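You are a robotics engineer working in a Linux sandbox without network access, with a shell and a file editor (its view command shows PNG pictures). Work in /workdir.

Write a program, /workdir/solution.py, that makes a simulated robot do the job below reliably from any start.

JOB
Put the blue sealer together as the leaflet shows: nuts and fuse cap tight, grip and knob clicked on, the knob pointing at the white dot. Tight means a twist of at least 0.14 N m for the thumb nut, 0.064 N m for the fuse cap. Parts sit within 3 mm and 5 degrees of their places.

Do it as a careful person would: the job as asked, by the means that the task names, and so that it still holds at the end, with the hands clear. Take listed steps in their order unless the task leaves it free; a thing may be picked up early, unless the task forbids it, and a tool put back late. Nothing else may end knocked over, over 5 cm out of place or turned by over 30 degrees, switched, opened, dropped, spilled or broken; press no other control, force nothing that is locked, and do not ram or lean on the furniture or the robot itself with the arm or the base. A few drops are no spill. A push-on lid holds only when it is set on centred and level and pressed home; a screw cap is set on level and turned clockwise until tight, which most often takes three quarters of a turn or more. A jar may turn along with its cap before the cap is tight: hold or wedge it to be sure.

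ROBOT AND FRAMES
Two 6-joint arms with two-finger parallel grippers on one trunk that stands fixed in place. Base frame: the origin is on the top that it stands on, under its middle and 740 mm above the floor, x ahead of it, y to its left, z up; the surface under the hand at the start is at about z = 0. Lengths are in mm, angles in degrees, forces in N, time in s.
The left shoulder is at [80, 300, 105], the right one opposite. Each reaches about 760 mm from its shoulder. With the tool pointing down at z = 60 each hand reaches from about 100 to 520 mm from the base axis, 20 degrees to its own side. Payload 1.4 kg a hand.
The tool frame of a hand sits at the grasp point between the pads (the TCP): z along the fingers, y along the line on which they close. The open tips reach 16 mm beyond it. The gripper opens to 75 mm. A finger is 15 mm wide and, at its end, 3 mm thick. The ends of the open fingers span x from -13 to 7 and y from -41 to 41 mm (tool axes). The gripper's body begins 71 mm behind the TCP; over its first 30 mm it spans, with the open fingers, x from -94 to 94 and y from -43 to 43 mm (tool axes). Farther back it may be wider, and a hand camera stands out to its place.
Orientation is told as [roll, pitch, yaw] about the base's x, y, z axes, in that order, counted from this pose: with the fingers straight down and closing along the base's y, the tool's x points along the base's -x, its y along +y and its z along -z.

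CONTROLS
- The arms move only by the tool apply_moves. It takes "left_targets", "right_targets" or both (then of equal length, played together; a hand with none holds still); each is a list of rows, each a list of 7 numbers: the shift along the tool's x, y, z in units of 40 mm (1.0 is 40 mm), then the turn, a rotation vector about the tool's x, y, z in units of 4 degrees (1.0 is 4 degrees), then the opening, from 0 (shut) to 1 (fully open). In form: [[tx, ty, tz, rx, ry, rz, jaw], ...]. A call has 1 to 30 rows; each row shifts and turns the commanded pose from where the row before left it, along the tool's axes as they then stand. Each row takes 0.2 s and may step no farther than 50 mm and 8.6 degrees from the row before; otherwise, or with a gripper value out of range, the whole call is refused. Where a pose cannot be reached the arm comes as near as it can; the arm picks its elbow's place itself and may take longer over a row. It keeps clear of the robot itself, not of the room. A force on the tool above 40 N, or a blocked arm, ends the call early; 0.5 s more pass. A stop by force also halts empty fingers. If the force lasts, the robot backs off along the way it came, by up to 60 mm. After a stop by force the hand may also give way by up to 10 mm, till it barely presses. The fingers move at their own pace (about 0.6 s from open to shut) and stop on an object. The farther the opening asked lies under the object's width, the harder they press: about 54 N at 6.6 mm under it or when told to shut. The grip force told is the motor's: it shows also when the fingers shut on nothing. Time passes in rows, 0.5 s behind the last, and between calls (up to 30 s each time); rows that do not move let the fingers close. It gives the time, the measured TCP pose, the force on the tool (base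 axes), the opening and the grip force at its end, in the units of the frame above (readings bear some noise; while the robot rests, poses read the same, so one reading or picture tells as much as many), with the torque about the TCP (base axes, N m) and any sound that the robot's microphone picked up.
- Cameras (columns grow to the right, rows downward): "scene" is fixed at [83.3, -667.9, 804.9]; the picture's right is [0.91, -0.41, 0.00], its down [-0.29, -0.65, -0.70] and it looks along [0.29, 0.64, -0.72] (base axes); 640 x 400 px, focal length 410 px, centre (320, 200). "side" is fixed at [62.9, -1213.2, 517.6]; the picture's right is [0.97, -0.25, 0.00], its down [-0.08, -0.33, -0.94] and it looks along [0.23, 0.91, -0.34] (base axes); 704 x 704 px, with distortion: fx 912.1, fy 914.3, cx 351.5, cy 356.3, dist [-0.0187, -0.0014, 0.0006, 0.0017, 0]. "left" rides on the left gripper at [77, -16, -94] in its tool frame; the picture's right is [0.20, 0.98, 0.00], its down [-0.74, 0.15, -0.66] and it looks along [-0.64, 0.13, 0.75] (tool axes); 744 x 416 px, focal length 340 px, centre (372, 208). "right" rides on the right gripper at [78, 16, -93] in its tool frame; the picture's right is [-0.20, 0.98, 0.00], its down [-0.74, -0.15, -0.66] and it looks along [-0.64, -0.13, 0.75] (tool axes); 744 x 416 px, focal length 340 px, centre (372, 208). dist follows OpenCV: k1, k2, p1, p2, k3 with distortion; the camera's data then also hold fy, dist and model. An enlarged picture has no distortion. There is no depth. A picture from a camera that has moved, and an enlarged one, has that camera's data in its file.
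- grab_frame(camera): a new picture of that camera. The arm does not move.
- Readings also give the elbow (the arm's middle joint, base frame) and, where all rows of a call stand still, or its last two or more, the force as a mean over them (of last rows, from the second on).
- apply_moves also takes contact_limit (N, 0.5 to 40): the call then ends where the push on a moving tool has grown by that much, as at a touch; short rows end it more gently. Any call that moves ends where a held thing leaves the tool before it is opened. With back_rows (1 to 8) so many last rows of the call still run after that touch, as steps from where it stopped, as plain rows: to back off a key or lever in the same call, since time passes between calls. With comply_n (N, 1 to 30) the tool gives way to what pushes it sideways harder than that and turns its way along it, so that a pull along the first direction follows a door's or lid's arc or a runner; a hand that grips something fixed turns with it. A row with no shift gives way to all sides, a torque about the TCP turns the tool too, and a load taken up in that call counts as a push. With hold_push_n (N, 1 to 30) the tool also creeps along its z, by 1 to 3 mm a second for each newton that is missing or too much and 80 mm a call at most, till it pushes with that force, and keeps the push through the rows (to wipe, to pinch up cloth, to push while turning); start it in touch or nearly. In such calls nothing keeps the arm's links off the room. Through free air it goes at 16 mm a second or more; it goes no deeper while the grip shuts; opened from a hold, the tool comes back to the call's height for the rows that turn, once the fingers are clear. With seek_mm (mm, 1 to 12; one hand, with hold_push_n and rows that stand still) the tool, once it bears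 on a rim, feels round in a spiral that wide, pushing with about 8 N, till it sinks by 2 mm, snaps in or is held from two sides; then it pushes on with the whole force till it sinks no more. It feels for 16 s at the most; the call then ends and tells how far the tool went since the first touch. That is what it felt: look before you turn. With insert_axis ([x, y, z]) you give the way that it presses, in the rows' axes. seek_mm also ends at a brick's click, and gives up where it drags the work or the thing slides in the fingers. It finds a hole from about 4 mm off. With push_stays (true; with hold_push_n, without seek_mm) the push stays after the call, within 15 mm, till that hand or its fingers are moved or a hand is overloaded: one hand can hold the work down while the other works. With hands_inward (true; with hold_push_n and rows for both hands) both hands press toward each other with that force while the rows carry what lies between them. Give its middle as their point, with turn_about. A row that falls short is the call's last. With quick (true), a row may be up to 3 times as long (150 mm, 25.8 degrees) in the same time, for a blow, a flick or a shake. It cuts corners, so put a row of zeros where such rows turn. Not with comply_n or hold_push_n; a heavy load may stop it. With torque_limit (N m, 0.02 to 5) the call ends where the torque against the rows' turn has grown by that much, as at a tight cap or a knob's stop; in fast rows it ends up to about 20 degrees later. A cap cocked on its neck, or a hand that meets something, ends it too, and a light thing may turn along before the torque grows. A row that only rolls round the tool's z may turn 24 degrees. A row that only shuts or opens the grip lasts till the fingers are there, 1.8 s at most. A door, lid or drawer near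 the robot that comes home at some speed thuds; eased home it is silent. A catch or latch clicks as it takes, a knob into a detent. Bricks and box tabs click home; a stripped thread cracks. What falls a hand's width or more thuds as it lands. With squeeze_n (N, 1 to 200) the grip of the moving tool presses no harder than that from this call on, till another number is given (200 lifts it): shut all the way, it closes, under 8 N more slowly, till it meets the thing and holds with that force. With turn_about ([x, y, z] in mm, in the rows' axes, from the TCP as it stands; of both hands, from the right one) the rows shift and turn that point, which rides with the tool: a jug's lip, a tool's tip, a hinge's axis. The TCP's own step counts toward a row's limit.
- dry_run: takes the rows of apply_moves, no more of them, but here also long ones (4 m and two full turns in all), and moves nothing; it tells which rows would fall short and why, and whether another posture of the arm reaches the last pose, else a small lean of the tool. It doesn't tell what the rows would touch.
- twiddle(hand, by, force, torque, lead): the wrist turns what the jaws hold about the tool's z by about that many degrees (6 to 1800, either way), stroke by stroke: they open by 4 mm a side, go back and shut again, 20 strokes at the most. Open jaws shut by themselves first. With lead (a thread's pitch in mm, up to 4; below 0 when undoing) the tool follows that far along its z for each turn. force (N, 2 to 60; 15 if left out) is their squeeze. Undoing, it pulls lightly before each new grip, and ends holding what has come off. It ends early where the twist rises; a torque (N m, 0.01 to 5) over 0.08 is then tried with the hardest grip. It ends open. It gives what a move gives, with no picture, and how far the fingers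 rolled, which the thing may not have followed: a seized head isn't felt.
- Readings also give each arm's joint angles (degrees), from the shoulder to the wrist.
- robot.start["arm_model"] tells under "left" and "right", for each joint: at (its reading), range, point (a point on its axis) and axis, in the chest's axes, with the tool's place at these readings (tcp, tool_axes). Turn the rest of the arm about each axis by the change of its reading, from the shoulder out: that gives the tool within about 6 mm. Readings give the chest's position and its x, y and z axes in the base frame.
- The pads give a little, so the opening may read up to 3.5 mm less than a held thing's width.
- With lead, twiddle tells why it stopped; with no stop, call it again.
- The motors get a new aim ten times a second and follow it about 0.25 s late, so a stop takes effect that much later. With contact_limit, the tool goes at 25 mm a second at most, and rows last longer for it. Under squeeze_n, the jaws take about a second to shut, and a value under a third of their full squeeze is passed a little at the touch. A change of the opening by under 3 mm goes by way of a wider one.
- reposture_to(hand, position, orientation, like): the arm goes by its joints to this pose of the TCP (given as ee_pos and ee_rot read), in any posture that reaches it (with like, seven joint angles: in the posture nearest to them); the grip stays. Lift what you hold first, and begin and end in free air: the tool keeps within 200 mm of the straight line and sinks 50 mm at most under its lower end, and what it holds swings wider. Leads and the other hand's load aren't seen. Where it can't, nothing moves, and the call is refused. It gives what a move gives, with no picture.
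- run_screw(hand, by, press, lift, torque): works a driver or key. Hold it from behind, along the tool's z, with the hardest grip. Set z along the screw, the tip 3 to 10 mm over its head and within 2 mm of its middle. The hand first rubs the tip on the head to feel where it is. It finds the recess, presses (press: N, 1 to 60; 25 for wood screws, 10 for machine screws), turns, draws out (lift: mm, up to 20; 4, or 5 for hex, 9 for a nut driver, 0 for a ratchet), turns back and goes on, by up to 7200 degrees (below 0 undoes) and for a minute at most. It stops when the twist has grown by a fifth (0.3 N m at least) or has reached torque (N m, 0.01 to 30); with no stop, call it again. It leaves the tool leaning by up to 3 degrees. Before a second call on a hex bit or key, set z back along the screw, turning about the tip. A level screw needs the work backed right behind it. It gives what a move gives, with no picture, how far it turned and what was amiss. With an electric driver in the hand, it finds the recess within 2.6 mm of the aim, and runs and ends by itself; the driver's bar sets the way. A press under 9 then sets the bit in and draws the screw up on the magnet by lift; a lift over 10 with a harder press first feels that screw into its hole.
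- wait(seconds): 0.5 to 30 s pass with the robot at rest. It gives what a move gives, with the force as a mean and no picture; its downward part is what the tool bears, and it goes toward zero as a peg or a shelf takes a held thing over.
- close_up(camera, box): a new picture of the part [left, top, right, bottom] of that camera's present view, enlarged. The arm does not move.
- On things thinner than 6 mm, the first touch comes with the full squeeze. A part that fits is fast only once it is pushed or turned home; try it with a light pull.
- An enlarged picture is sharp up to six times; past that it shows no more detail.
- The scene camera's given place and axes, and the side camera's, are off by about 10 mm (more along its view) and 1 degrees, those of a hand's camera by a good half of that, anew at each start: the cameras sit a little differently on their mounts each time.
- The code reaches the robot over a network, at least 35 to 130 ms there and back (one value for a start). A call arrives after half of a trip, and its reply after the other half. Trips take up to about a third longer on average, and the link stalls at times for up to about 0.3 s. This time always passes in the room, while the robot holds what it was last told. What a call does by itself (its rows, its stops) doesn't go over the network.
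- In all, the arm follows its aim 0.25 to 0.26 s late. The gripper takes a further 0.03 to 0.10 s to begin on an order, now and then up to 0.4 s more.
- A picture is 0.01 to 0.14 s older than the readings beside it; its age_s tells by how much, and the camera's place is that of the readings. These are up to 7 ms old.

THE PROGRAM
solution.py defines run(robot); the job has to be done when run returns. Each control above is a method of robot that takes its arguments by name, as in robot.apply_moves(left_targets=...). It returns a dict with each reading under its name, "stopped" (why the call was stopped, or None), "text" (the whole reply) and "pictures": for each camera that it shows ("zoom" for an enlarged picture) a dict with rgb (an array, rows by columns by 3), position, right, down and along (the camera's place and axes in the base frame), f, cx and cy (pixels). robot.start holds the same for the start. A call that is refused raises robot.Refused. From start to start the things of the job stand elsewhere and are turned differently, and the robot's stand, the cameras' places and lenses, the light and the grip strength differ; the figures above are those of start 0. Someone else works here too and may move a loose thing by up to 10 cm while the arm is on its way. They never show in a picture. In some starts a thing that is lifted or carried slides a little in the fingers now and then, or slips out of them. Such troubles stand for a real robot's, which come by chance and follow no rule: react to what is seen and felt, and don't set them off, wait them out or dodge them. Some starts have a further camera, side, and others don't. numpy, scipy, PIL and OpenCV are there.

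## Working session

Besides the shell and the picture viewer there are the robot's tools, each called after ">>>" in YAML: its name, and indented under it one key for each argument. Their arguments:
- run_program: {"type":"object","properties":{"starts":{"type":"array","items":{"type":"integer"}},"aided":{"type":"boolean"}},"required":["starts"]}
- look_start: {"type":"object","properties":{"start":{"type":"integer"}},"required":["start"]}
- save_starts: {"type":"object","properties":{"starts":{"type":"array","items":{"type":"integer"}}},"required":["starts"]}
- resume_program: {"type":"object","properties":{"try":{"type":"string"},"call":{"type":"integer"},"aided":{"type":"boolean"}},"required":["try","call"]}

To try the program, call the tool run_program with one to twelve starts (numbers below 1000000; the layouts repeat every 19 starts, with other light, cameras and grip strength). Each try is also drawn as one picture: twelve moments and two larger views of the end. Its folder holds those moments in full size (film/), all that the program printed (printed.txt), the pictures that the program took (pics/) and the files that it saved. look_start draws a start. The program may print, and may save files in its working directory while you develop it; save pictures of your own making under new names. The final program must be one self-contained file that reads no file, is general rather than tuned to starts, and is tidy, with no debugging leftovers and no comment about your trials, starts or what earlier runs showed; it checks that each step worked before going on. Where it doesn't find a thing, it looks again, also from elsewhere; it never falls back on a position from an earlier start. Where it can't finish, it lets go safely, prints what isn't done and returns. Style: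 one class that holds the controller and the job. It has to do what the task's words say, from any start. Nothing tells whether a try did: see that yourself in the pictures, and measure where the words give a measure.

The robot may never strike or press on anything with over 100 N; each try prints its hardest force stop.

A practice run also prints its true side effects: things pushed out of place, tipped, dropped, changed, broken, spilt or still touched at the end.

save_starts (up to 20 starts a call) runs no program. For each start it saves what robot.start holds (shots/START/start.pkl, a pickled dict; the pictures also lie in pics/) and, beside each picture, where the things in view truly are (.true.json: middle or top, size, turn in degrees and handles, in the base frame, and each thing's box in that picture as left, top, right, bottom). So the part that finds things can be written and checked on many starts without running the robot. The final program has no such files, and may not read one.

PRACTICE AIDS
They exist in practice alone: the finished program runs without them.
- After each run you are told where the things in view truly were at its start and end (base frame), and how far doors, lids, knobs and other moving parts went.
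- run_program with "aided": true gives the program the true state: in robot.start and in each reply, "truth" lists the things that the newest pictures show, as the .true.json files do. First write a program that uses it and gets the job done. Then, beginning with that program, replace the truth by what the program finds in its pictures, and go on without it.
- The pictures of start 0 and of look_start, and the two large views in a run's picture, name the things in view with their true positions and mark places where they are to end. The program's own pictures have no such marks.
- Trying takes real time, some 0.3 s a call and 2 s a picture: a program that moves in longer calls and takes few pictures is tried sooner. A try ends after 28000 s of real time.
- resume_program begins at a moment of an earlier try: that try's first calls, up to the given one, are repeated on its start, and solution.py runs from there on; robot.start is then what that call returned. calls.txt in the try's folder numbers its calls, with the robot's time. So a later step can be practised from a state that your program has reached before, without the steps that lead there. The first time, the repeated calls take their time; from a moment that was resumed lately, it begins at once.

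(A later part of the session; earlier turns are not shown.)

```bash
cd /workdir; wc -l src/*.py dev/*.py; cat src/a_geometry.py src/c_models.py
```

```text
   165 src/a_geometry.py
   305 src/b_vision.py
   109 src/c_models.py
   344 src/d_job.py
   151 src/e_find.py
    17 dev/a.py
    13 dev/acq.py
    20 dev/armerr.py
    26 dev/armerr2.py
     5 dev/build.py
    16 dev/c1.py
    38 dev/c2.py
    39 dev/c3.py
    13 dev/c4.py
    24 dev/cal_base.py
    23 dev/cal_base2.py
    26 dev/cal_base3.py
     6 dev/cal_base4.py
    29 dev/cal_finger.py
    32 dev/cal_parts.py
    31 dev/calib.py
    39 dev/d1.py
    25 dev/d2.py
    11 dev/fr.py
    27 dev/harness.py
    38 dev/kin.py
  1074 dev/lib.py
    18 dev/models.py
    46 dev/rob.py
    15 dev/t1.py
    15 dev/t2.py
    16 dev/t3.py
    14 dev/top.py
    39 dev/tri.py
    14 dev/tri2.py
    86 dev/u.py
    25 dev/util.py
   210 dev/vis.py
    13 dev/x1.py
    11 dev/x2.py
  3168 total
"""Puts the blue sealer together with two arms.

Every thing is modelled as a few convex bodies whose edges are fitted to the hand cameras' pictures.
The fingers calibrate the cameras' mounts and the sealer's base calibrates the arms. Each part is then
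found, picked, measured in the hand, set in its place and checked, in the order of the leaflet.
Lengths are in mm and angles in degrees; a pose is a 4 x 4 matrix.
"""
from dataclasses import dataclass
from types import SimpleNamespace

import cv2
import numpy as np
from scipy import fft
from scipy.optimize import least_squares
from scipy.spatial import ConvexHull
from scipy.spatial.distance import cdist
from scipy.spatial.transform import Rotation

# ---------------------------------------------------------------- geometry

X, Y, Z = range(3)
SAME = np.eye(4)
DOWN = np.diag([-1.0, 1, -1, 1])


def shift(x=0.0, y=0.0, z=0.0):
    offset = np.stack(np.broadcast_arrays(x, y, z), -1)
    pose = np.tile(SAME, offset.shape[:-1] + (1, 1))
    pose[..., :3, 3] = offset
    return pose


def turn(axis, degrees):
    angle = np.radians(degrees)
    pose = np.tile(SAME, angle.shape + (1, 1))
    a, b = (axis + 1) % 3, (axis + 2) % 3
    pose[..., a, a] = pose[..., b, b] = np.cos(angle)
    pose[..., a, b], pose[..., b, a] = -np.sin(angle), np.sin(angle)
    return pose


def nudge(step):
    """The motion given by a shift and a rotation vector."""
    step = np.asarray(step, float)
    pose = shift(*step.T[:3])
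    pose[..., :3, :3] = Rotation.from_rotvec(step[..., 3:], degrees=True).as_matrix()
    return pose


def step_between(one, other):
    """The shift and rotation vector, in the axes of one pose, that lead to the other."""
    pose = inverse(one) @ other
    return np.concatenate([pose[..., :3, 3], Rotation.from_matrix(pose[..., :3, :3]).as_rotvec(degrees=True)], -1)


def inverse(pose):
    return np.linalg.inv(pose)


def apply(pose, points):
    return np.asarray(points, float) @ np.swapaxes(pose[..., :3, :3], -1, -2) + pose[..., None, :3, 3]


def place_of(pose):
    return pose[..., :3, 3]


def yaw_of(pose):
    return np.degrees(np.arctan2(pose[..., 1, 0], pose[..., 0, 0]))


def levelled(pose, z):
    return shift(*pose[:2, 3], z) @ turn(Z, yaw_of(pose))


def length(vector):
    return np.linalg.norm(vector, axis=-1)


def unit(vector):
    return vector / np.maximum(length(vector), 1e-9)[..., None]


def grid(*values):
    """All combinations of the given values, one to a row."""
    return np.stack(np.meshgrid(*values, indexing="ij"), -1).reshape(-1, len(values)).astype(float)


# ---------------------------------------------------------------- the arms

SIDES = {"left": 1, "right": -1}
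OTHER = {"left": "right", "right": "left"}
ROOTS = {hand: shift(60, 300 * side, 105) for hand, side in SIDES.items()}
LOWEST = np.array([-148, -88, -74, -178, -88, -118.0])
HIGHEST = np.array([148, 118, 85, -2, 88, 118.0])
LINKS = ((Y, (20, 0, 0)), (Y, (0, 0, 264)), (Y, (245, 0, 60)), (X, (0, 0, -74)), (Z, (0, 0, 0)))
FLANGE = shift(-44, 0, -166.3) @ DOWN


def links(root, joints):
    """The poses of an arm's links, from the shoulder to the tool."""
    poses = [root @ turn(Z, joints[..., 0])]
    for i, (axis, offset) in enumerate(LINKS, 1):
        poses.append(poses[-1] @ shift(*offset) @ turn(axis, joints[..., i]))
    return poses + [poses[-1] @ FLANGE]


def tool_at(root, joints):
    return links(root, joints)[-1]


def joints_for(root, tool):
    """The joint angles that bring the tool to a pose; not numbers where it is out of reach."""
    wrist = inverse(root) @ tool @ inverse(FLANGE)
    x, y, z = np.moveaxis(place_of(wrist), -1, 0)
    swing = np.degrees(np.arctan2(y, x))
    axes = turn(Z, -swing) @ wrist
    pitch = np.arctan2(axes[..., 0, 2], axes[..., 2, 2])
    out, up = np.hypot(x, y) - 20 + 74 * np.sin(pitch), z + 74 * np.cos(pitch)
    span, upper, fore = np.hypot(out, up), 264, np.hypot(245, 60)
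    with np.errstate(invalid="ignore"):
        shoulder = np.arctan2(out, up) - np.arccos((upper ** 2 + span ** 2 - fore ** 2) / (2 * upper * span))
        elbow = np.arccos((span ** 2 - upper ** 2 - fore ** 2) / (2 * upper * fore)) - np.arctan2(245, 60)
    lean, roll = -np.arcsin(np.clip(axes[..., 1, 2], -1, 1)), np.arctan2(axes[..., 1, 0], axes[..., 1, 1])
    return np.degrees(np.stack([np.radians(swing), shoulder, elbow, pitch - shoulder - elbow, lean, roll], -1))


def read_tool(reply, hand):
    roll, pitch, yaw = reply[hand + "_ee_rot"]
    return shift(*reply[hand + "_ee_pos"]) @ turn(Z, yaw) @ turn(Y, pitch) @ turn(X, roll) @ DOWN


def read_joints(reply, hand):
    """The joint angles, worked out from the tool's pose, which is told more finely than they are."""
    return joints_for(ROOTS[hand], read_tool(reply, hand))


def beads(start, end, radius, count):
    return np.c_[np.linspace(start, end, count), np.full(count, radius)]


# Balls (x, y, z, radius) that fill the links, by the link's number, and a finger, from its pad outward.
LINK_BALLS = {
    1: beads((0, 0, 40), (0, 0, 264), 42, 6),
    2: beads((0, 0, 60), (245, 0, 60), 40, 7),
    3: beads((50, 0, -74), (72, 0, -74), 42, 2),
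    6: np.r_[beads((-44, 0, -170), (-44, 0, -105), 35, 3), beads((-10, 0, -120), (55, 0, -103), 12, 4),
             beads((6, -32, -76), (6, 32, -76), 15, 4), beads((-82, -32, -82), (-82, 32, -82), 19, 4)],
}
CAMERA_BALL = (80, -16, -100, 22)
FINGER_BALLS = np.r_[beads((4, 1.4, 15), (-4, 1.4, 15), 1.4, 4), beads((4.5, 2, 9), (-8, 2, 9), 2, 4),
                     beads((4.5, 2.6, 1), (-14, 2.6, 1), 2.6, 4), beads((4, 3.6, -10), (-22, 3.6, -10), 3.6, 4),
                     beads((2, 6, -24), (-32, 5, -24), 6, 4), beads((0, 10, -42), (-48, 7, -42), 9, 4),
                     beads((-2, 12, -60), (-88, 6, -62), 12, 5)]


def arm_balls(hand, root, joints, opening, load=()):
    """The middles and radii of the balls that fill an arm, its fingers and, last, what they hold."""
    poses = links(root, joints)
    fingers = [(FINGER_BALLS + [0, opening / 2, 0, 0]) * [1, side, 1, 1] for side in (1, -1)]
    camera = np.multiply([CAMERA_BALL], [1, SIDES[hand], 1, 1])
    groups = list(LINK_BALLS.items()) + [(6, np.vstack([camera, *fingers, np.reshape(load, (-1, 4))]))]
    middles = np.concatenate([apply(poses[link], balls[:, :3]) for link, balls in groups], -2)
    return middles, np.concatenate([balls[:, 3] for _, balls in groups])


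# ---------------------------------------------------------------- models

def hand_bodies(opening):
    """The fingers and the gripper's body in the tool's frame."""
    tip = [(3.8, 0, 16.3), (-4.7, 0, 16.3), (5.55, 2.75, 15), (-4.7, 2.75, 15)]
    knee = [(8.4, 0.1, -11.9), (5.9, 7.35, -11.9), (-27.3, 0.1, -11.9), (-27.3, 6.35, -11.9)]
    root = [(6.95, 3.25, -50.9), (6.95, 22.6, -50.9), (-62.7, 3.25, -50.9), (-62.7, 12, -50.9)]
    slide = [(x, y, z) for x, wide in ((9, 24), (-95, 12)) for y in (1.5, wide) for z in (-53, -72)]
    bodies = [box((-95, 24), (-46, 46), (-90, -67))]
    for side in (1, -1):
        for corners, tint in ((tip + knee, "black"), (knee + root, "black"), (slide, None)):
            bodies.append(solid(np.add(corners, (0, opening / 2, 0)) * (1, side, 1), tint))
    return bodies


def base_bodies():
    """The sealer's base. Origin: on its top, midway between the terminals; x to the hinge, y to the back."""
    bodies = [box((-125, 165), (-40, 39.9), (-47.5, 0), "blue", 4.3), box((-85, 85.9), (-88, -30), (-47.5, 0), "blue", 4.3),
              box((-73, 73), (-9.6, 9.6), (0, 4)), rod((-58, -62, 0), 7.95, 0, 16, "unblue", 0.3),
              disc((-58, -62, 16), 3.75), rod((55, -62, 0), 2.95, 0, 11.5, "any", 1),
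              disc((55, -82, 0), 2.5, "white"), disc((5, -72, 0.3), 4, "red")]
    for side in (-1, 1):
        cheek = [(145 + 12 * np.cos(a), y * side, 27.7 + 12 * np.sin(a)) for a in np.linspace(0, np.pi, 19) for y in (15, 23)]
        bodies += [rod((92 * side, 0, 0), 7.9, 0, 8, "white", 0.4), rod((92 * side, 0, 0), 2.4, 8, 24.4, "brass", 0.7),
                   rod((0, 25.5 * side, 0), 2.4, 0, 18.6, "any", 0.7),
                   rod((52 * side, 25.5, 0), 2.4, 0, 6.2, "any", 1), rod((52 * side, -25.5, 0), 2.4, 0, 6.2, "any", 1),
                   box((145 + 12 * side, 145 + 15.5 * side), (-15, 15), (0, 27)),
                   solid(cheek + [(x, y * side, 0) for x in (133, 157) for y in (15, 23)], "any", creases=True),
                   disc((145, 15 * side, 27.7), 3.5, axis=Y), disc((145, 23 * side, 27.7), 3.5, axis=Y)]
    return bodies


BASE, BASE_HEIGHT = base_bodies(), 50
LINK_BODIES = {1: [box((-38, 38), (-38, 38), (-20, 300))], 2: [box((-35, 280), (-38, 38), (-35, 98))],
               3: [box((-35, 105), (-38, 38), (-110, 0))], 6: [box((-98, 98), (-62, 62), (-200, 16))]}
STAND = [box((-55, 55), (-55, 55), (0, 900))] + [box((15, 105), (y - 45, y + 45), (0, 140)) for y in (-300, 300)]

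LEAFLET = [box((0, 1), (-210, 210), (6, 307), "white"), box((2, 160), (-208, 208), (0, 305))]

LEANING = turn(Y, 30)
BOARD = [box((-100, 100), (-55, 55), (0, 8), "brass", 0.7), rod((-60, -30, 0), 8.7, 8, 20, "any", 0.4, creases=True),
         box((39.5, 60), (-23, 8), (8, 20), "any", creases=True), box((46, 54), (-45.5, -34), (8, 13.4), "any")] + [
    box((x - 4.8, x + 4.8), (20.5, 50), (8, 19.1), "any", creases=True) for x in (-55.3, 55.3)]
UP, TIP = np.array([0, 0, 1.0]), 16.3


def kind_of(name, bodies, period, width, pinches, depth, entry, drop=0.0, rests=(SAME,), way=UP, squeeze=200):
    """A kind of part. It stands on its origin, looks the same after a turn by `period` and rests as `rests` say.
    It is pinched across its `width` at one of the `pinches`, with the fingertips `depth` beyond. It comes to
    its place against `way`, can first touch `entry` short of it and is let go `drop` short of it."""
    low, high = corners_of(bodies).min(0), corners_of(bodies).max(0)
    radius, long = (high - low)[1:].max() / 2, high[0] - low[0] > 50
    count = int((high - low)[0 if long else 2] / radius)
    inset = np.eye(3)[0 if long else 2] * ((high - low) / 2 - radius).clip(0)
    yaws = [0] if period < 360 else [0, 180] if long else np.arange(0, 360, 15)
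    at, yaw, tilt, lean = grid(range(len(pinches)), yaws, np.arange(-50, 31, 10) if long else np.arange(-180, 180, 10), (0, -20, 20)).T
    points = np.array(pinches, float)[at.astype(int)]
    return SimpleNamespace(
        name=name, bodies=bodies, period=period, width=width, entry=entry, drop=drop, rests=rests, way=way, squeeze=squeeze,
        long=long, low=low, high=high, turns=turn(Z, np.arange(0, 360, max(period, 15))),
        balls=beads((low + high) / 2 - inset, (low + high) / 2 + inset, radius, count),
        grasps=shift(*points.T) @ turn(Z, yaw) @ turn(Y, tilt) @ turn(X, lean) @ DOWN @ shift(z=depth - TIP),
        rough=lean != 0, awkward=abs(points[:, 0]) / 40 + abs(lean) / 5)


def along(z, *xs):
    return [(x, 0, z) for x in sorted({*xs, *np.negative(xs)})]


BAR = kind_of("insulating bar", [box((-70, 70), (-7, 7), (0, 14), "red", 0.7)], 180, 14, along(10, 0, 15, 30, 45, 58), 3, 4)
ELEMENT = kind_of("heating element", [box((-84, 84), (-2, 2), (6.6, 7.3), "any", weight=0.3)] + [
    body for x in (-92, 92) for body in (rod((x, 0, 0), 7.9, 0, 8, "red", 0.4), disc((x, 0, 8), 3.2))],
    180, 4, along(7, 0, 18, 36), 3.5, 16.4, drop=5, rests=(shift(z=14), SAME))
NUT = kind_of("thumb nut", [lathe((0, 0, 0), [(10.2, 8.4), (10.75, 8.9), (10.75, 16.7), (9.7, 18)], "brass"),
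                            rod((0, 0, 0), 6.1, 0, 8.4, "brass"), disc((0, 0, 18), 2.7), disc((0, 0, 18), 9.65, weight=0.5)],
              0, 21.5, [(0, 0, 14)], 4, 9.6)
COVER = kind_of("strip cover", [box((-68, 68), (-12.3, 12.3), (0, 17), "brass", 0.1, creases=True),
                                box((-68, 68), (-20.5, 20.5), (0, 1), "brass")], 180, 24.6, along(12, 0, 15, 30, 45, 58), 4, 18.6)
STRIP = kind_of("clamp strip", [box((-65, 65), (-10, 10), (0, 8), "any", 0.3, creases=True)] + [
    disc((x, 0, 8), 2.9, weight=3) for x in (-52, 0, 52)], 180, 20, along(6.5, 0, 15, 30, 45, 57), 2.5, 17.6, drop=13)
FUSE = kind_of("fuse", [rod((0, 0, 0), 2.95, 0, 32, "any", 0.4, creases=True)], 0, 6, [(0, 0, 27)], 4, 14, squeeze=12)
KNOB = kind_of("timer knob", [lathe((0, 0, 0), [(12.9, 1.5), (12.6, 16), (12.2, 16.6)], "any", weight=0.3), disc((0, 0, 16.6), 12.4, "white"),
                              rod((0, 0, 0), 13.4, 0, 1.5, "any", weight=0.3), box((-1.1, 1.1), (-11.4, -0.3), (16.6, 16.9), "red", weight=3)],
               360, 25, [(0, 0, 11)], 4.5, 10.5)
CAP = kind_of("fuse cap", [lathe((0, 0, 0), [(9.8, 0), (9.8, 20.7), (8.9, 22)], "black"), disc((0, 0, 22), 9, weight=0.5)],
              0, 19.6, [(0, 0, 16)], 5, 22)
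LEVER = kind_of("pressure arm", [box((-143, 143), (-14, 14), (18, 36), "blue", 2.5), box((-75, 55), (-9, 9), (0, 18)),
                                 rod((132.5, 0, 10), 10, -14, 14, "blue", axis=Y), rod((-122.5, 0, 0), 3, 36, 46, "unblue", 1, weight=6),
                                 disc((132.5, -14, 10), 3.5, axis=Y), disc((132.5, 14, 10), 3.5, axis=Y)],
                360, 28, along(29, 0, 20, 40, 60), 6, 22)
PIN = kind_of("hinge pin", [lathe((0, 0, 0), [(8.1, -14), (8.9, -13.2), (8.9, -0.8), (8.1, 0)], "black", axis=X),
                            lathe((0, 0, 0), [(3, 0), (3, 48.2), (2, 50)], "any", axis=X, weight=0.3)],
              360, 17.8, [(-7, 0, 0)], 4, 50, drop=4, rests=(shift(7, 0, 8.8) @ turn(Y, 7),), way=np.array([0, -1.0, 0]))
GRIP = kind_of("palm grip", [lathe((0, 0, 0), [(19.3, 13), (19.8, 13.5), (19.8, 21), (18.3, 22.6), (12, 25.2), (3, 26)], "black"),
                             rod((0, 0, 0), 15.5, 0, 13, "black")], 0, 39.6, [(0, 0, 17.5)], 4.5, 10)

# The leaflet's steps: each part with its place on the base.
STEPS = [(BAR, SAME), (ELEMENT, shift(z=8)), (NUT, shift(92, 0, 16)), (NUT, shift(-92, 0, 16)), (COVER, SAME),
         (STRIP, shift(0, 25.5, 1)), (STRIP, shift(0, -25.5, 1)), (NUT, shift(0, 25.5, 9)), (NUT, shift(0, -25.5, 9)),
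         (FUSE, shift(-58, -62, 2)), (KNOB, shift(55, -62, 1)), (CAP, shift(-58, -62, 12)), (LEVER, shift(12.5, 0, 17.7)),
         (PIN, shift(145, -23, 27.7) @ turn(Z, 90)), (GRIP, shift(-110, 0, 53.7))]


def pointed(view, pose):
    """The knob's pose, turned so that its pointer lies where a picture shows red."""
    poses = pose @ turn(Z, np.arange(0, 360, 4))
    colours = sample(view.rgb, project(view, apply(poses, grid([0], np.arange(-9, -3), [16.8]))))
    return poses[cv2.GaussianBlur((np.log(colours + 8) @ TINTS["red"]).mean(1), (1, 5), 0).argmax()]
```

```bash
cd /workdir; cat src/d_job.py
```

```text
# ---------------------------------------------------------------- the job

FULL_OPENING = 75.0
ROW_MM, ROW_DEGREES = 42.0, 7.5
PARKED = np.array([0, -45, 15, -10, 0, 0.0])


class Setback(Exception):
    """A step did not work out and has to be tried anew."""


@dataclass(eq=False)
class Part:
    """A part that is not yet in its place: where it lies, if that is known, or how it is held."""
    kind: SimpleNamespace
    pose: np.ndarray = None
    in_hand: np.ndarray = None


class SealerAssembly:
    """Drives both arms through the assembly."""

    def __init__(self, robot):
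        self.robot, self.reply = robot, robot.start
        self.random = np.random.default_rng(1)
        self.aim = {hand: read_tool(self.reply, hand) for hand in SIDES}
        self.jaw = dict.fromkeys(SIDES, FULL_OPENING)
        self.roots, self.offsets = dict(ROOTS), {hand: np.zeros(6) for hand in SIDES}
        self.mount = {hand: self.told_mount(hand) for hand in SIDES}
        self.load = dict.fromkeys(SIDES)
        self.base, self.sealer, self.fixtures = None, list(BASE), []
        self.parts = [Part(kind) for kind, _ in STEPS]
        self.first_mount, self.mistakes, self.survey_views = None, [], []
        self.limits = np.array([(-200, -390, 90), (570, 390, 800)], float)

    def note(self, *words):
        pass

    # -------- state

    def told_mount(self, hand):
        picture = self.robot.start["pictures"][hand]
        camera = shift(*picture["position"])
        camera[:3, :3] = Rotation.from_matrix(np.transpose([picture[k] for k in ("right", "down", "along")])).as_matrix()
        return inverse(self.aim[hand]) @ camera

    def joints(self, hand):
        return read_joints(self.reply, hand) + self.offsets[hand]

    def tool(self, hand):
        return tool_at(self.roots[hand], self.joints(hand))

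    def opening(self, hand):
        return self.reply[hand + "_grip_width"]

    def call(self, control, **arguments):
        try:
            reply = getattr(self.robot, control)(**arguments)
        except self.robot.Refused as refusal:
            raise Setback(f"{control} was refused: {refusal}") from refusal
        if "left_ee_pos" in reply:
            self.reply = reply
        return reply

    # -------- what is in the way

    def things(self, without=()):
        """The bodies and pose of everything that stands in the room."""
        loose = [(part.kind.bodies, part.pose) for part in self.parts if part.pose is not None and part not in without]
        return [(STAND, SAME)] + self.fixtures + loose + ([] if self.base is None else [(self.sealer, self.base)])

    def gaps(self, middles, radii, without=(), floor=True):
        """How far balls stay from the things, the walls and the table; beyond 30 mm, only roughly."""
        gaps = np.minimum(middles - self.limits[0], self.limits[1] - middles)[..., :2 + floor].min(-1) - radii
        radii = np.broadcast_to(radii, gaps.shape)
        for bodies, pose in self.things(without):
            corners = corners_of(bodies)
            near = length(middles - apply(pose, corners.mean(0))) - radii < length(corners - corners.mean(0)).max() + 30
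            points, gap, radius = apply(inverse(pose), middles[near]), gaps[near], radii[near]
            for body in bodies:
                beyond = abs(points - body.middle) - body.half
                gap = np.minimum(gap, length(beyond.clip(0)) + beyond.max(1).clip(None, 0) - radius)
            gaps[near] = gap
        return gaps

    def clearance(self, hand, joints, opening, load=(), without=(), other=None):
        """How far the arm, in each of the given postures, stays from everything; below zero where it can't be there."""
        joints = np.atleast_2d(joints)
        within = self.leeway(hand, joints) > 1
        middles, radii = arm_balls(hand, self.roots[hand], joints[within], opening, load)
        upper_arm, wrist = len(LINK_BALLS[1]), sum(len(LINK_BALLS[link]) for link in (1, 2, 3))
        gaps = np.c_[np.full((len(middles), upper_arm), np.inf), self.gaps(middles[:, upper_arm:], radii[upper_arm:], without)]
        others, sizes = arm_balls(OTHER[hand], self.roots[OTHER[hand]], self.joints(OTHER[hand]) if other is None else other, FULL_OPENING)
        big = radii > 8
        apart = cdist(middles[:, big].reshape(-1, 3), others[sizes > 8]) - sizes[sizes > 8]
        gaps[:, big] = np.minimum(gaps[:, big], apart.min(1).reshape(-1, big.sum()) - radii[big] - 25)
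        for i in range(upper_arm + 4):
            gaps[:, wrist:] = np.minimum(gaps[:, wrist:], length(middles[:, wrist:] - middles[:, i:i + 1]) - radii[wrist:] - radii[i])
        result = np.full(len(joints), -np.inf)
        result[within] = gaps.min(1)
        return result

    def leeway(self, hand, joints):
        """How many degrees a posture keeps from the ends of the joints' travel."""
        read = joints - self.offsets[hand]
        return np.nan_to_num(np.minimum(read - LOWEST, HIGHEST - read).min(-1), nan=-1)

    def load_balls(self, hand):
        part = self.load[hand]
        return () if part is None else np.c_[apply(part.in_hand, part.kind.balls[:, :3]), part.kind.balls[:, 3]]

    # -------- moving

    def play(self, hand, poses, **options):
        """Commands the tool through poses (as the robot reads them), in rows as long as may be."""
        rows = []
        for pose in poses:
            step = step_between(self.aim[hand], pose)
            count = int(max(length(step[:3]) / (ROW_MM + 6), length(step[3:]) / (ROW_DEGREES + 0.8))) + 1
            for waypoint in self.aim[hand] @ nudge(np.outer(np.arange(1, count + 1) / count, step)):
                rows.append([*map(float, step_between(self.aim[hand], waypoint) / [40, 40, 40, 4, 4, 4]), self.jaw[hand] / FULL_OPENING])
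                self.aim[hand] = waypoint
        for first in range(0, len(rows), 30):
            reply = self.call("apply_moves", **{hand + "_targets": rows[first:first + 30]}, **options)
            if reply["stopped"] or any("out of reach" in key for key in reply):
                self.aim[hand] = read_tool(reply, hand)
                return reply["stopped"] or "out of reach"
        return None

    def route(self, hand, goal):
        """Postures that lead to the goal, straight or by way of another, as clear of things as its ends allow."""
        start, load = self.joints(hand), self.load_balls(hand)
        opening = max(self.opening(hand), self.jaw[hand])
        ends = self.clearance(hand, np.array([start, goal]), opening, load)
        needed = np.minimum(15, np.minimum(np.nan_to_num(ends[0], neginf=-1e9) - 2 + np.arange(33), ends[1] - 2 + np.arange(33)[::-1]))
        spread = np.linspace(0, 1, 60)[:, None] ** 1.5 * [25, 45, 45, 40, 30, 30]
        vias = (start + goal) / 2 + self.random.normal(size=spread.shape) * spread - np.outer(np.linspace(0, 1, 60), [0, 25, 5, -10, 0, 0])
        for via in np.vstack([vias[:1], vias[1:].clip(LOWEST + 8, HIGHEST - 8)]):
            path = np.vstack([np.linspace(start, via, 17)[:-1], np.linspace(via, goal, 17)])
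            if (self.clearance(hand, path, opening, load) >= needed)[1:].all():
                return path
        raise Setback("there is no free way")

    def go(self, hand, goal):
        """Moves through free air to a posture."""
        path = self.route(hand, goal)
        fine = np.vstack([np.linspace(a, b, 6)[1:] for a, b in zip(path, path[1:])])
        poses = tool_at(ROOTS[hand], fine - self.offsets[hand])
        steps = step_between(poses[:-1], poses[1:])
        effort = np.cumsum(np.maximum(length(steps[:, :3]) / ROW_MM, length(steps[:, 3:]) / ROW_DEGREES))
        marks = np.searchsorted(effort, np.linspace(0, effort[-1], int(effort[-1]) + 2)[1:-1])
        stopped = self.play(hand, [*poses[marks + 1], poses[-1]])
        if stopped:
            raise Setback(f"the {hand} arm was stopped: {stopped}")

    # -------- looking

    def blockers(self, hand, tool, opening, without=()):
        """What may block the sight of a hand's camera."""
        other = links(self.roots[OTHER[hand]], self.joints(OTHER[hand]))
        own = links(self.roots[hand], joints_for(self.roots[hand], tool))
        return ([(hand_bodies(opening), tool, 1.0), (LINK_BODIES[1], own[1], 0)]
                + [(bodies, other[link], 0) for link, bodies in LINK_BODIES.items()])

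    def look(self, hand, at=None):
        """A new picture from a hand's camera, enlarged round the given points."""
        camera = self.tool(hand) @ self.mount[hand]
        if at is None:
            picture = self.call("grab_frame", camera=hand)["pictures"][hand]
        else:
            whole = make_view(self.robot.start["pictures"][hand], camera)
            pixels = project(whole, at).clip(0, whole.size)
            half = whole.size / 2 * np.clip((np.ptp(pixels, axis=0) / whole.size).max(), 0.25, 1)
            middle = ((pixels.min(0) + pixels.max(0)) / 2).clip(half, whole.size - half)
            picture = self.call("close_up", camera=hand, box=[round(x) for x in (*middle - half, *middle + half)])["pictures"]["zoom"]
        view = make_view(picture, camera, self.blockers(hand, self.tool(hand), self.opening(hand)))
        view.hand, view.read = hand, read_joints(self.reply, hand)
        return view

    def park(self, hand):
        if abs(self.joints(hand) - PARKED).max() > 8:
            self.go(hand, PARKED)

    def vantage(self, hand, points, distance, worth=None, unlike=()):
        """A posture from which a hand's camera sees the points well, and how well it sees each.
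        Postures far from those in `unlike` are preferred."""
        count = 2500
        worth = np.ones(len(points)) if worth is None else worth
        lens = make_view(self.robot.start["pictures"][hand], self.mount[hand], [(hand_bodies(self.jaw[hand]), SAME, 4.0)])
        pixels = grid(np.arange(4, lens.size[0], 8), np.arange(4, lens.size[1], 8))
        rays = np.c_[(pixels - lens.centre) / lens.focal, np.ones(len(pixels))]
        free = np.pad(in_sight(lens, apply(lens.camera, 400 * rays)).reshape(lens.size // 8), 1)
        aims = points[self.random.choice(len(points), count, p=worth / worth.sum())]
        azimuth = np.degrees(np.arctan2(aims[:, 1] - 300 * SIDES[hand], aims[:, 0] - 60))
        pitch, lean, roll, right, down, far = self.random.uniform(
            (-60, -45, -112, -0.5, -0.5, distance[0]), (15, 45, 112, 0.5, -0.1, distance[1]), (count, 6)).T
        tools = turn(Z, azimuth) @ turn(Y, pitch) @ turn(X, lean) @ turn(Z, roll) @ DOWN
        sights = unit(np.c_[right, down, np.ones(count)]) * far[:, None]
        tools = shift(*(aims - apply(tools @ lens.camera, sights[:, None])[:, 0]).T) @ tools
        joints = joints_for(self.roots[hand], tools)
        reached = ((joints > LOWEST + 8) & (joints < HIGHEST - 8)).all(1)
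        joints, cameras = joints[reached], tools[reached] @ lens.camera
        local = apply(inverse(cameras), points)
        u, v = np.moveaxis(((local[..., :2] / local[..., 2:].clip(1) * lens.focal + lens.centre) // 8 + 1).clip(0, np.array(free.shape) - 1).astype(int), -1, 0)
        steep = (cameras[:, None, 2, 3] - points[:, 2]) / length(local)
        quality = free[u, v] * ((steep - 0.4) / 0.4).clip(0, 1) * (distance[1] / length(local)).clip(0, 1) ** 2
        liking = 1 - abs(joints - self.joints(hand)).max(1) / 900
        if len(unlike):
            liking = np.min([length((joints - other) * [1, 1, 1, 1, 1, 0.5]).clip(0, 70) for other in unlike], 0)
        ranked = np.argsort(-(quality @ worth) * liking)[:700]
        ranked = ranked[self.clearance(hand, joints[ranked], self.jaw[hand], self.load_balls(hand)) > 20][:10]
        if not len(ranked):
            raise Setback("there is no place to look from")
        for i in ranked:
            tool = tool_at(self.roots[hand], joints[i])
            lens.camera = cameras[i]
            lens.blockers = self.blockers(hand, tool, self.jaw[hand])[1:] + [(*thing, 0) for thing in self.things(self.parts)]
            quality[i] *= in_sight(lens, points + UP)
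        best = max(ranked, key=lambda i: quality[i] @ worth * liking[i])
        return joints[best], quality[best]

    # -------- calibration

    def calibrate_mount(self, hand):
        """Finds where a hand's camera sits from the way it sees the fingers."""
        fingers = hand_bodies(self.opening(hand))
        tips = [(x, y, z) for x, z in ((0, 28), (0, -25)) for y in (-52, 52)]
        views = [self.look(hand), self.look(hand, apply(self.tool(hand), tips))]
        for view in views:
            view.camera, view.blockers = self.mount[hand], []
        shifts = grid(*[np.arange(-18, 18.1, 1.5)] * 3, [0], [0], [0])
        tool, score = fit(views, fingers, SAME, (6, 6, 6, 0.35, 0.35, 0.35), 10, search(views[:1], fingers, SAME, shifts, 2.5)[0])
        if score < 0.4:
            raise Setback("the fingers were not made out")
        self.mount[hand] = inverse(tool) @ self.mount[hand]

    def locate_base(self, view):
        """The base's pose in a picture, wherever it stands, or None."""
        slack = (40, 40, 40, 6, 6, 6)

        def merit(pose):
            return likeness(view, self.sealer, pose) * (abs(pose[2, 3] - BASE_HEIGHT) < 45 and pose[2, 2] > 0.98)

        if self.base is not None:
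            pose = fit([view], self.sealer, self.base, slack, 8)[0]
            if merit(pose) > 0.5:
                return pose
        blueness = LOGS[cv2.blur(view.rgb, (7, 7))] @ TINTS["blue"]
        blue = cv2.morphologyEx(np.uint8(blueness - np.median(blueness) > 0.5), cv2.MORPH_CLOSE, np.ones((11, 11)))
        thickness = cv2.distanceTransform(blue, cv2.DIST_L2, 3)
        middle = on_level(view, np.array(np.unravel_index(thickness.argmax(), thickness.shape)[::-1]), 35)
        pixel = view.focal / length(middle - place_of(view.camera))
        guesses = shift(*middle[:2], BASE_HEIGHT) @ turn(Z, np.arange(0, 360, 7.5)) @ shift(-15, 30)
        coarse = [search([view], BASE[:2], guess, steps_round(guess, view, spaced(64, 8), spaced(30, 30), along=spaced(104, 8)), 5 * pixel, 60)
                  for guess in guesses]
        found = []
        for guess, _ in sorted(coarse, key=lambda result: -result[1])[:6]:
            for bodies, size in ((BASE[:2], 4), (self.sealer, 3), (self.sealer, 1.5)):
                steps = steps_round(guess, view, spaced(2 * size, size), spaced(6 * size, 3 * size), spaced(size, size), spaced(size, size / 2))
                guess = search([view], bodies, guess, steps, 0.8 * size * pixel)[0]
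            found.append(fit([view], self.sealer, guess, slack, 10)[0])
        pose = max(found, key=merit)
        self.note("base", merit(pose))
        return pose if merit(pose) > 0.45 else None

    def calibrate_arms(self, poses, sightings, views):
        """Finds the errors of the arms, and the poses of things on the table, that explain the sightings best.
        A sighting is a view, the number of a thing, some points of it and the pose in which the camera saw it."""
        spread = np.r_[1, 1, 1, 3, 2, 3, 0.5, 0.3, 0.5, 0.35, 0.35, 0.35, 15, 6, 4, 0.7, 0.7, 0.01]
        hands, reads, things, marks, seen = map(np.array, zip(*[
            (view.hand, view.read, thing, mark, apply(pose, mark)[0]) for view, thing, points, pose in sightings for mark in points]))
        first = {hand: read_joints(self.robot.start, hand) for hand in SIDES}

        def adopt(values):
            for hand, (offsets, mount, root) in zip(SIDES, (values[:36].reshape(2, 18) * spread).reshape(2, 3, 6)):
                self.offsets[hand], self.mount[hand] = offsets, nudge(mount) @ self.first_mount[hand]
                self.roots[hand] = ROOTS[hand] @ nudge(root)
            x, y, yaw = values[36:].reshape(-1, 3).T * 50
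            return shift(*(place_of(poses) + np.c_[x, y, 0 * x]).T) @ turn(Z, yaw) @ shift(*-place_of(poses).T) @ poses

        def misfit(values):
            points, misfits = apply(adopt(values)[things], marks[:, None]), [values]
            for hand in SIDES:
                mine = hands == hand
                tools = tool_at(self.roots[hand], np.vstack([first[hand], reads[mine]]) + self.offsets[hand])
                expected = apply(inverse(tools[1:] @ self.mount[hand]), points[mine])[:, 0]
                misfits += [(place_of(tools[0]) - self.robot.start[hand + "_ee_pos"]) / 4,
                            ((unit(expected) - unit(seen[mine])) * length(seen[mine])[:, None]).ravel()]
            return np.concatenate(misfits)

        solution = least_squares(misfit, np.zeros(36 + 3 * len(poses)), loss="soft_l1", f_scale=2, max_nfev=25)
        poses = adopt(solution.x)
        self.note("misfit", len(sightings), np.sqrt(np.mean(solution.fun[len(solution.x):] ** 2)), np.median(abs(solution.fun[len(solution.x):])))
        for view in views:
            tool = tool_at(self.roots[view.hand], view.read + self.offsets[view.hand])
            view.camera, view.blockers[0] = tool @ self.mount[view.hand], (hand_bodies(FULL_OPENING), tool, 1.5)
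        return poses

    def calibrate(self):
        """Finds the base and looks at it from several postures of each arm."""
        for hand in SIDES:
            self.play(hand, [shift(z=25) @ self.aim[hand]])
            self.park(hand)
            self.calibrate_mount(hand)
        self.first_mount, sightings, views = dict(self.mount), [], self.survey_views
        table = grid(np.arange(250, 500, 40), np.arange(-300, 420, 40), [BASE_HEIGHT])
        unseen = np.ones(len(table))
        for hand in SIDES:
            tried = []
            while sum(view.hand == hand for view, *_ in sightings) < 4:
                if len(tried) > 12:
                    raise Setback("the base was not found")
                if self.base is None:
                    joints, quality = self.vantage(hand, table, (300, 450), unseen)
                    unseen *= 1 - 0.7 * quality
                else:
                    top = apply(self.base, grid([-125, -60, 20, 90, 160], [-85, -40, 0, 40], [0]))
                    joints, _ = self.vantage(hand, top, (180, 400), unlike=tried)
                tried.append(joints)
                self.go(hand, joints)
                views.append(self.look(hand))
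                pose = self.locate_base(views[-1])
                if pose is not None:
                    sightings.append((views[-1], 0, marks_of(BASE), inverse(views[-1].camera) @ pose))
                    self.base, = self.calibrate_arms(levelled(pose, BASE_HEIGHT)[None], sightings, views)
            self.park(hand)

    def recalibrate(self, views):
        """Calibrates the arms anew, with all things that have been found as landmarks."""
        parts = [part for part in self.parts if part.pose is not None and part.kind.name not in (PIN.name, FUSE.name)]
        things = [(BASE, self.base), *self.fixtures, *((part.kind.bodies, part.pose) for part in parts)]
        sightings = []
        for number, ((bodies, pose), part) in enumerate(zip(things, [None] * (len(things) - len(parts)) + parts)):
            slack = (10, 10, 10, 2, 2, 2) if part is None else (5, 5, 1, 0.3, 0.3, 2)
            for view in best_views(self.screened(views, [part], bodies), bodies, pose, 16 if part is None else 5):
                guess = search([view], bodies, pose, steps_round(pose, view, spaced(9, 1.5)), 1.3)[0]
                guess = fit([view], bodies, guess, slack, 5)[0]
                if likeness(view, bodies, guess) > 0.5:
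                    sightings.append((view, number, marks_of(bodies), inverse(view.camera) @ guess))
        self.base, *poses = self.calibrate_arms(np.array([pose for _, pose in things]), sightings, views)
        self.fixtures = [(bodies, poses.pop(0)) for bodies, _ in self.fixtures]
        for part in parts:
            part.pose = poses.pop(0)
```

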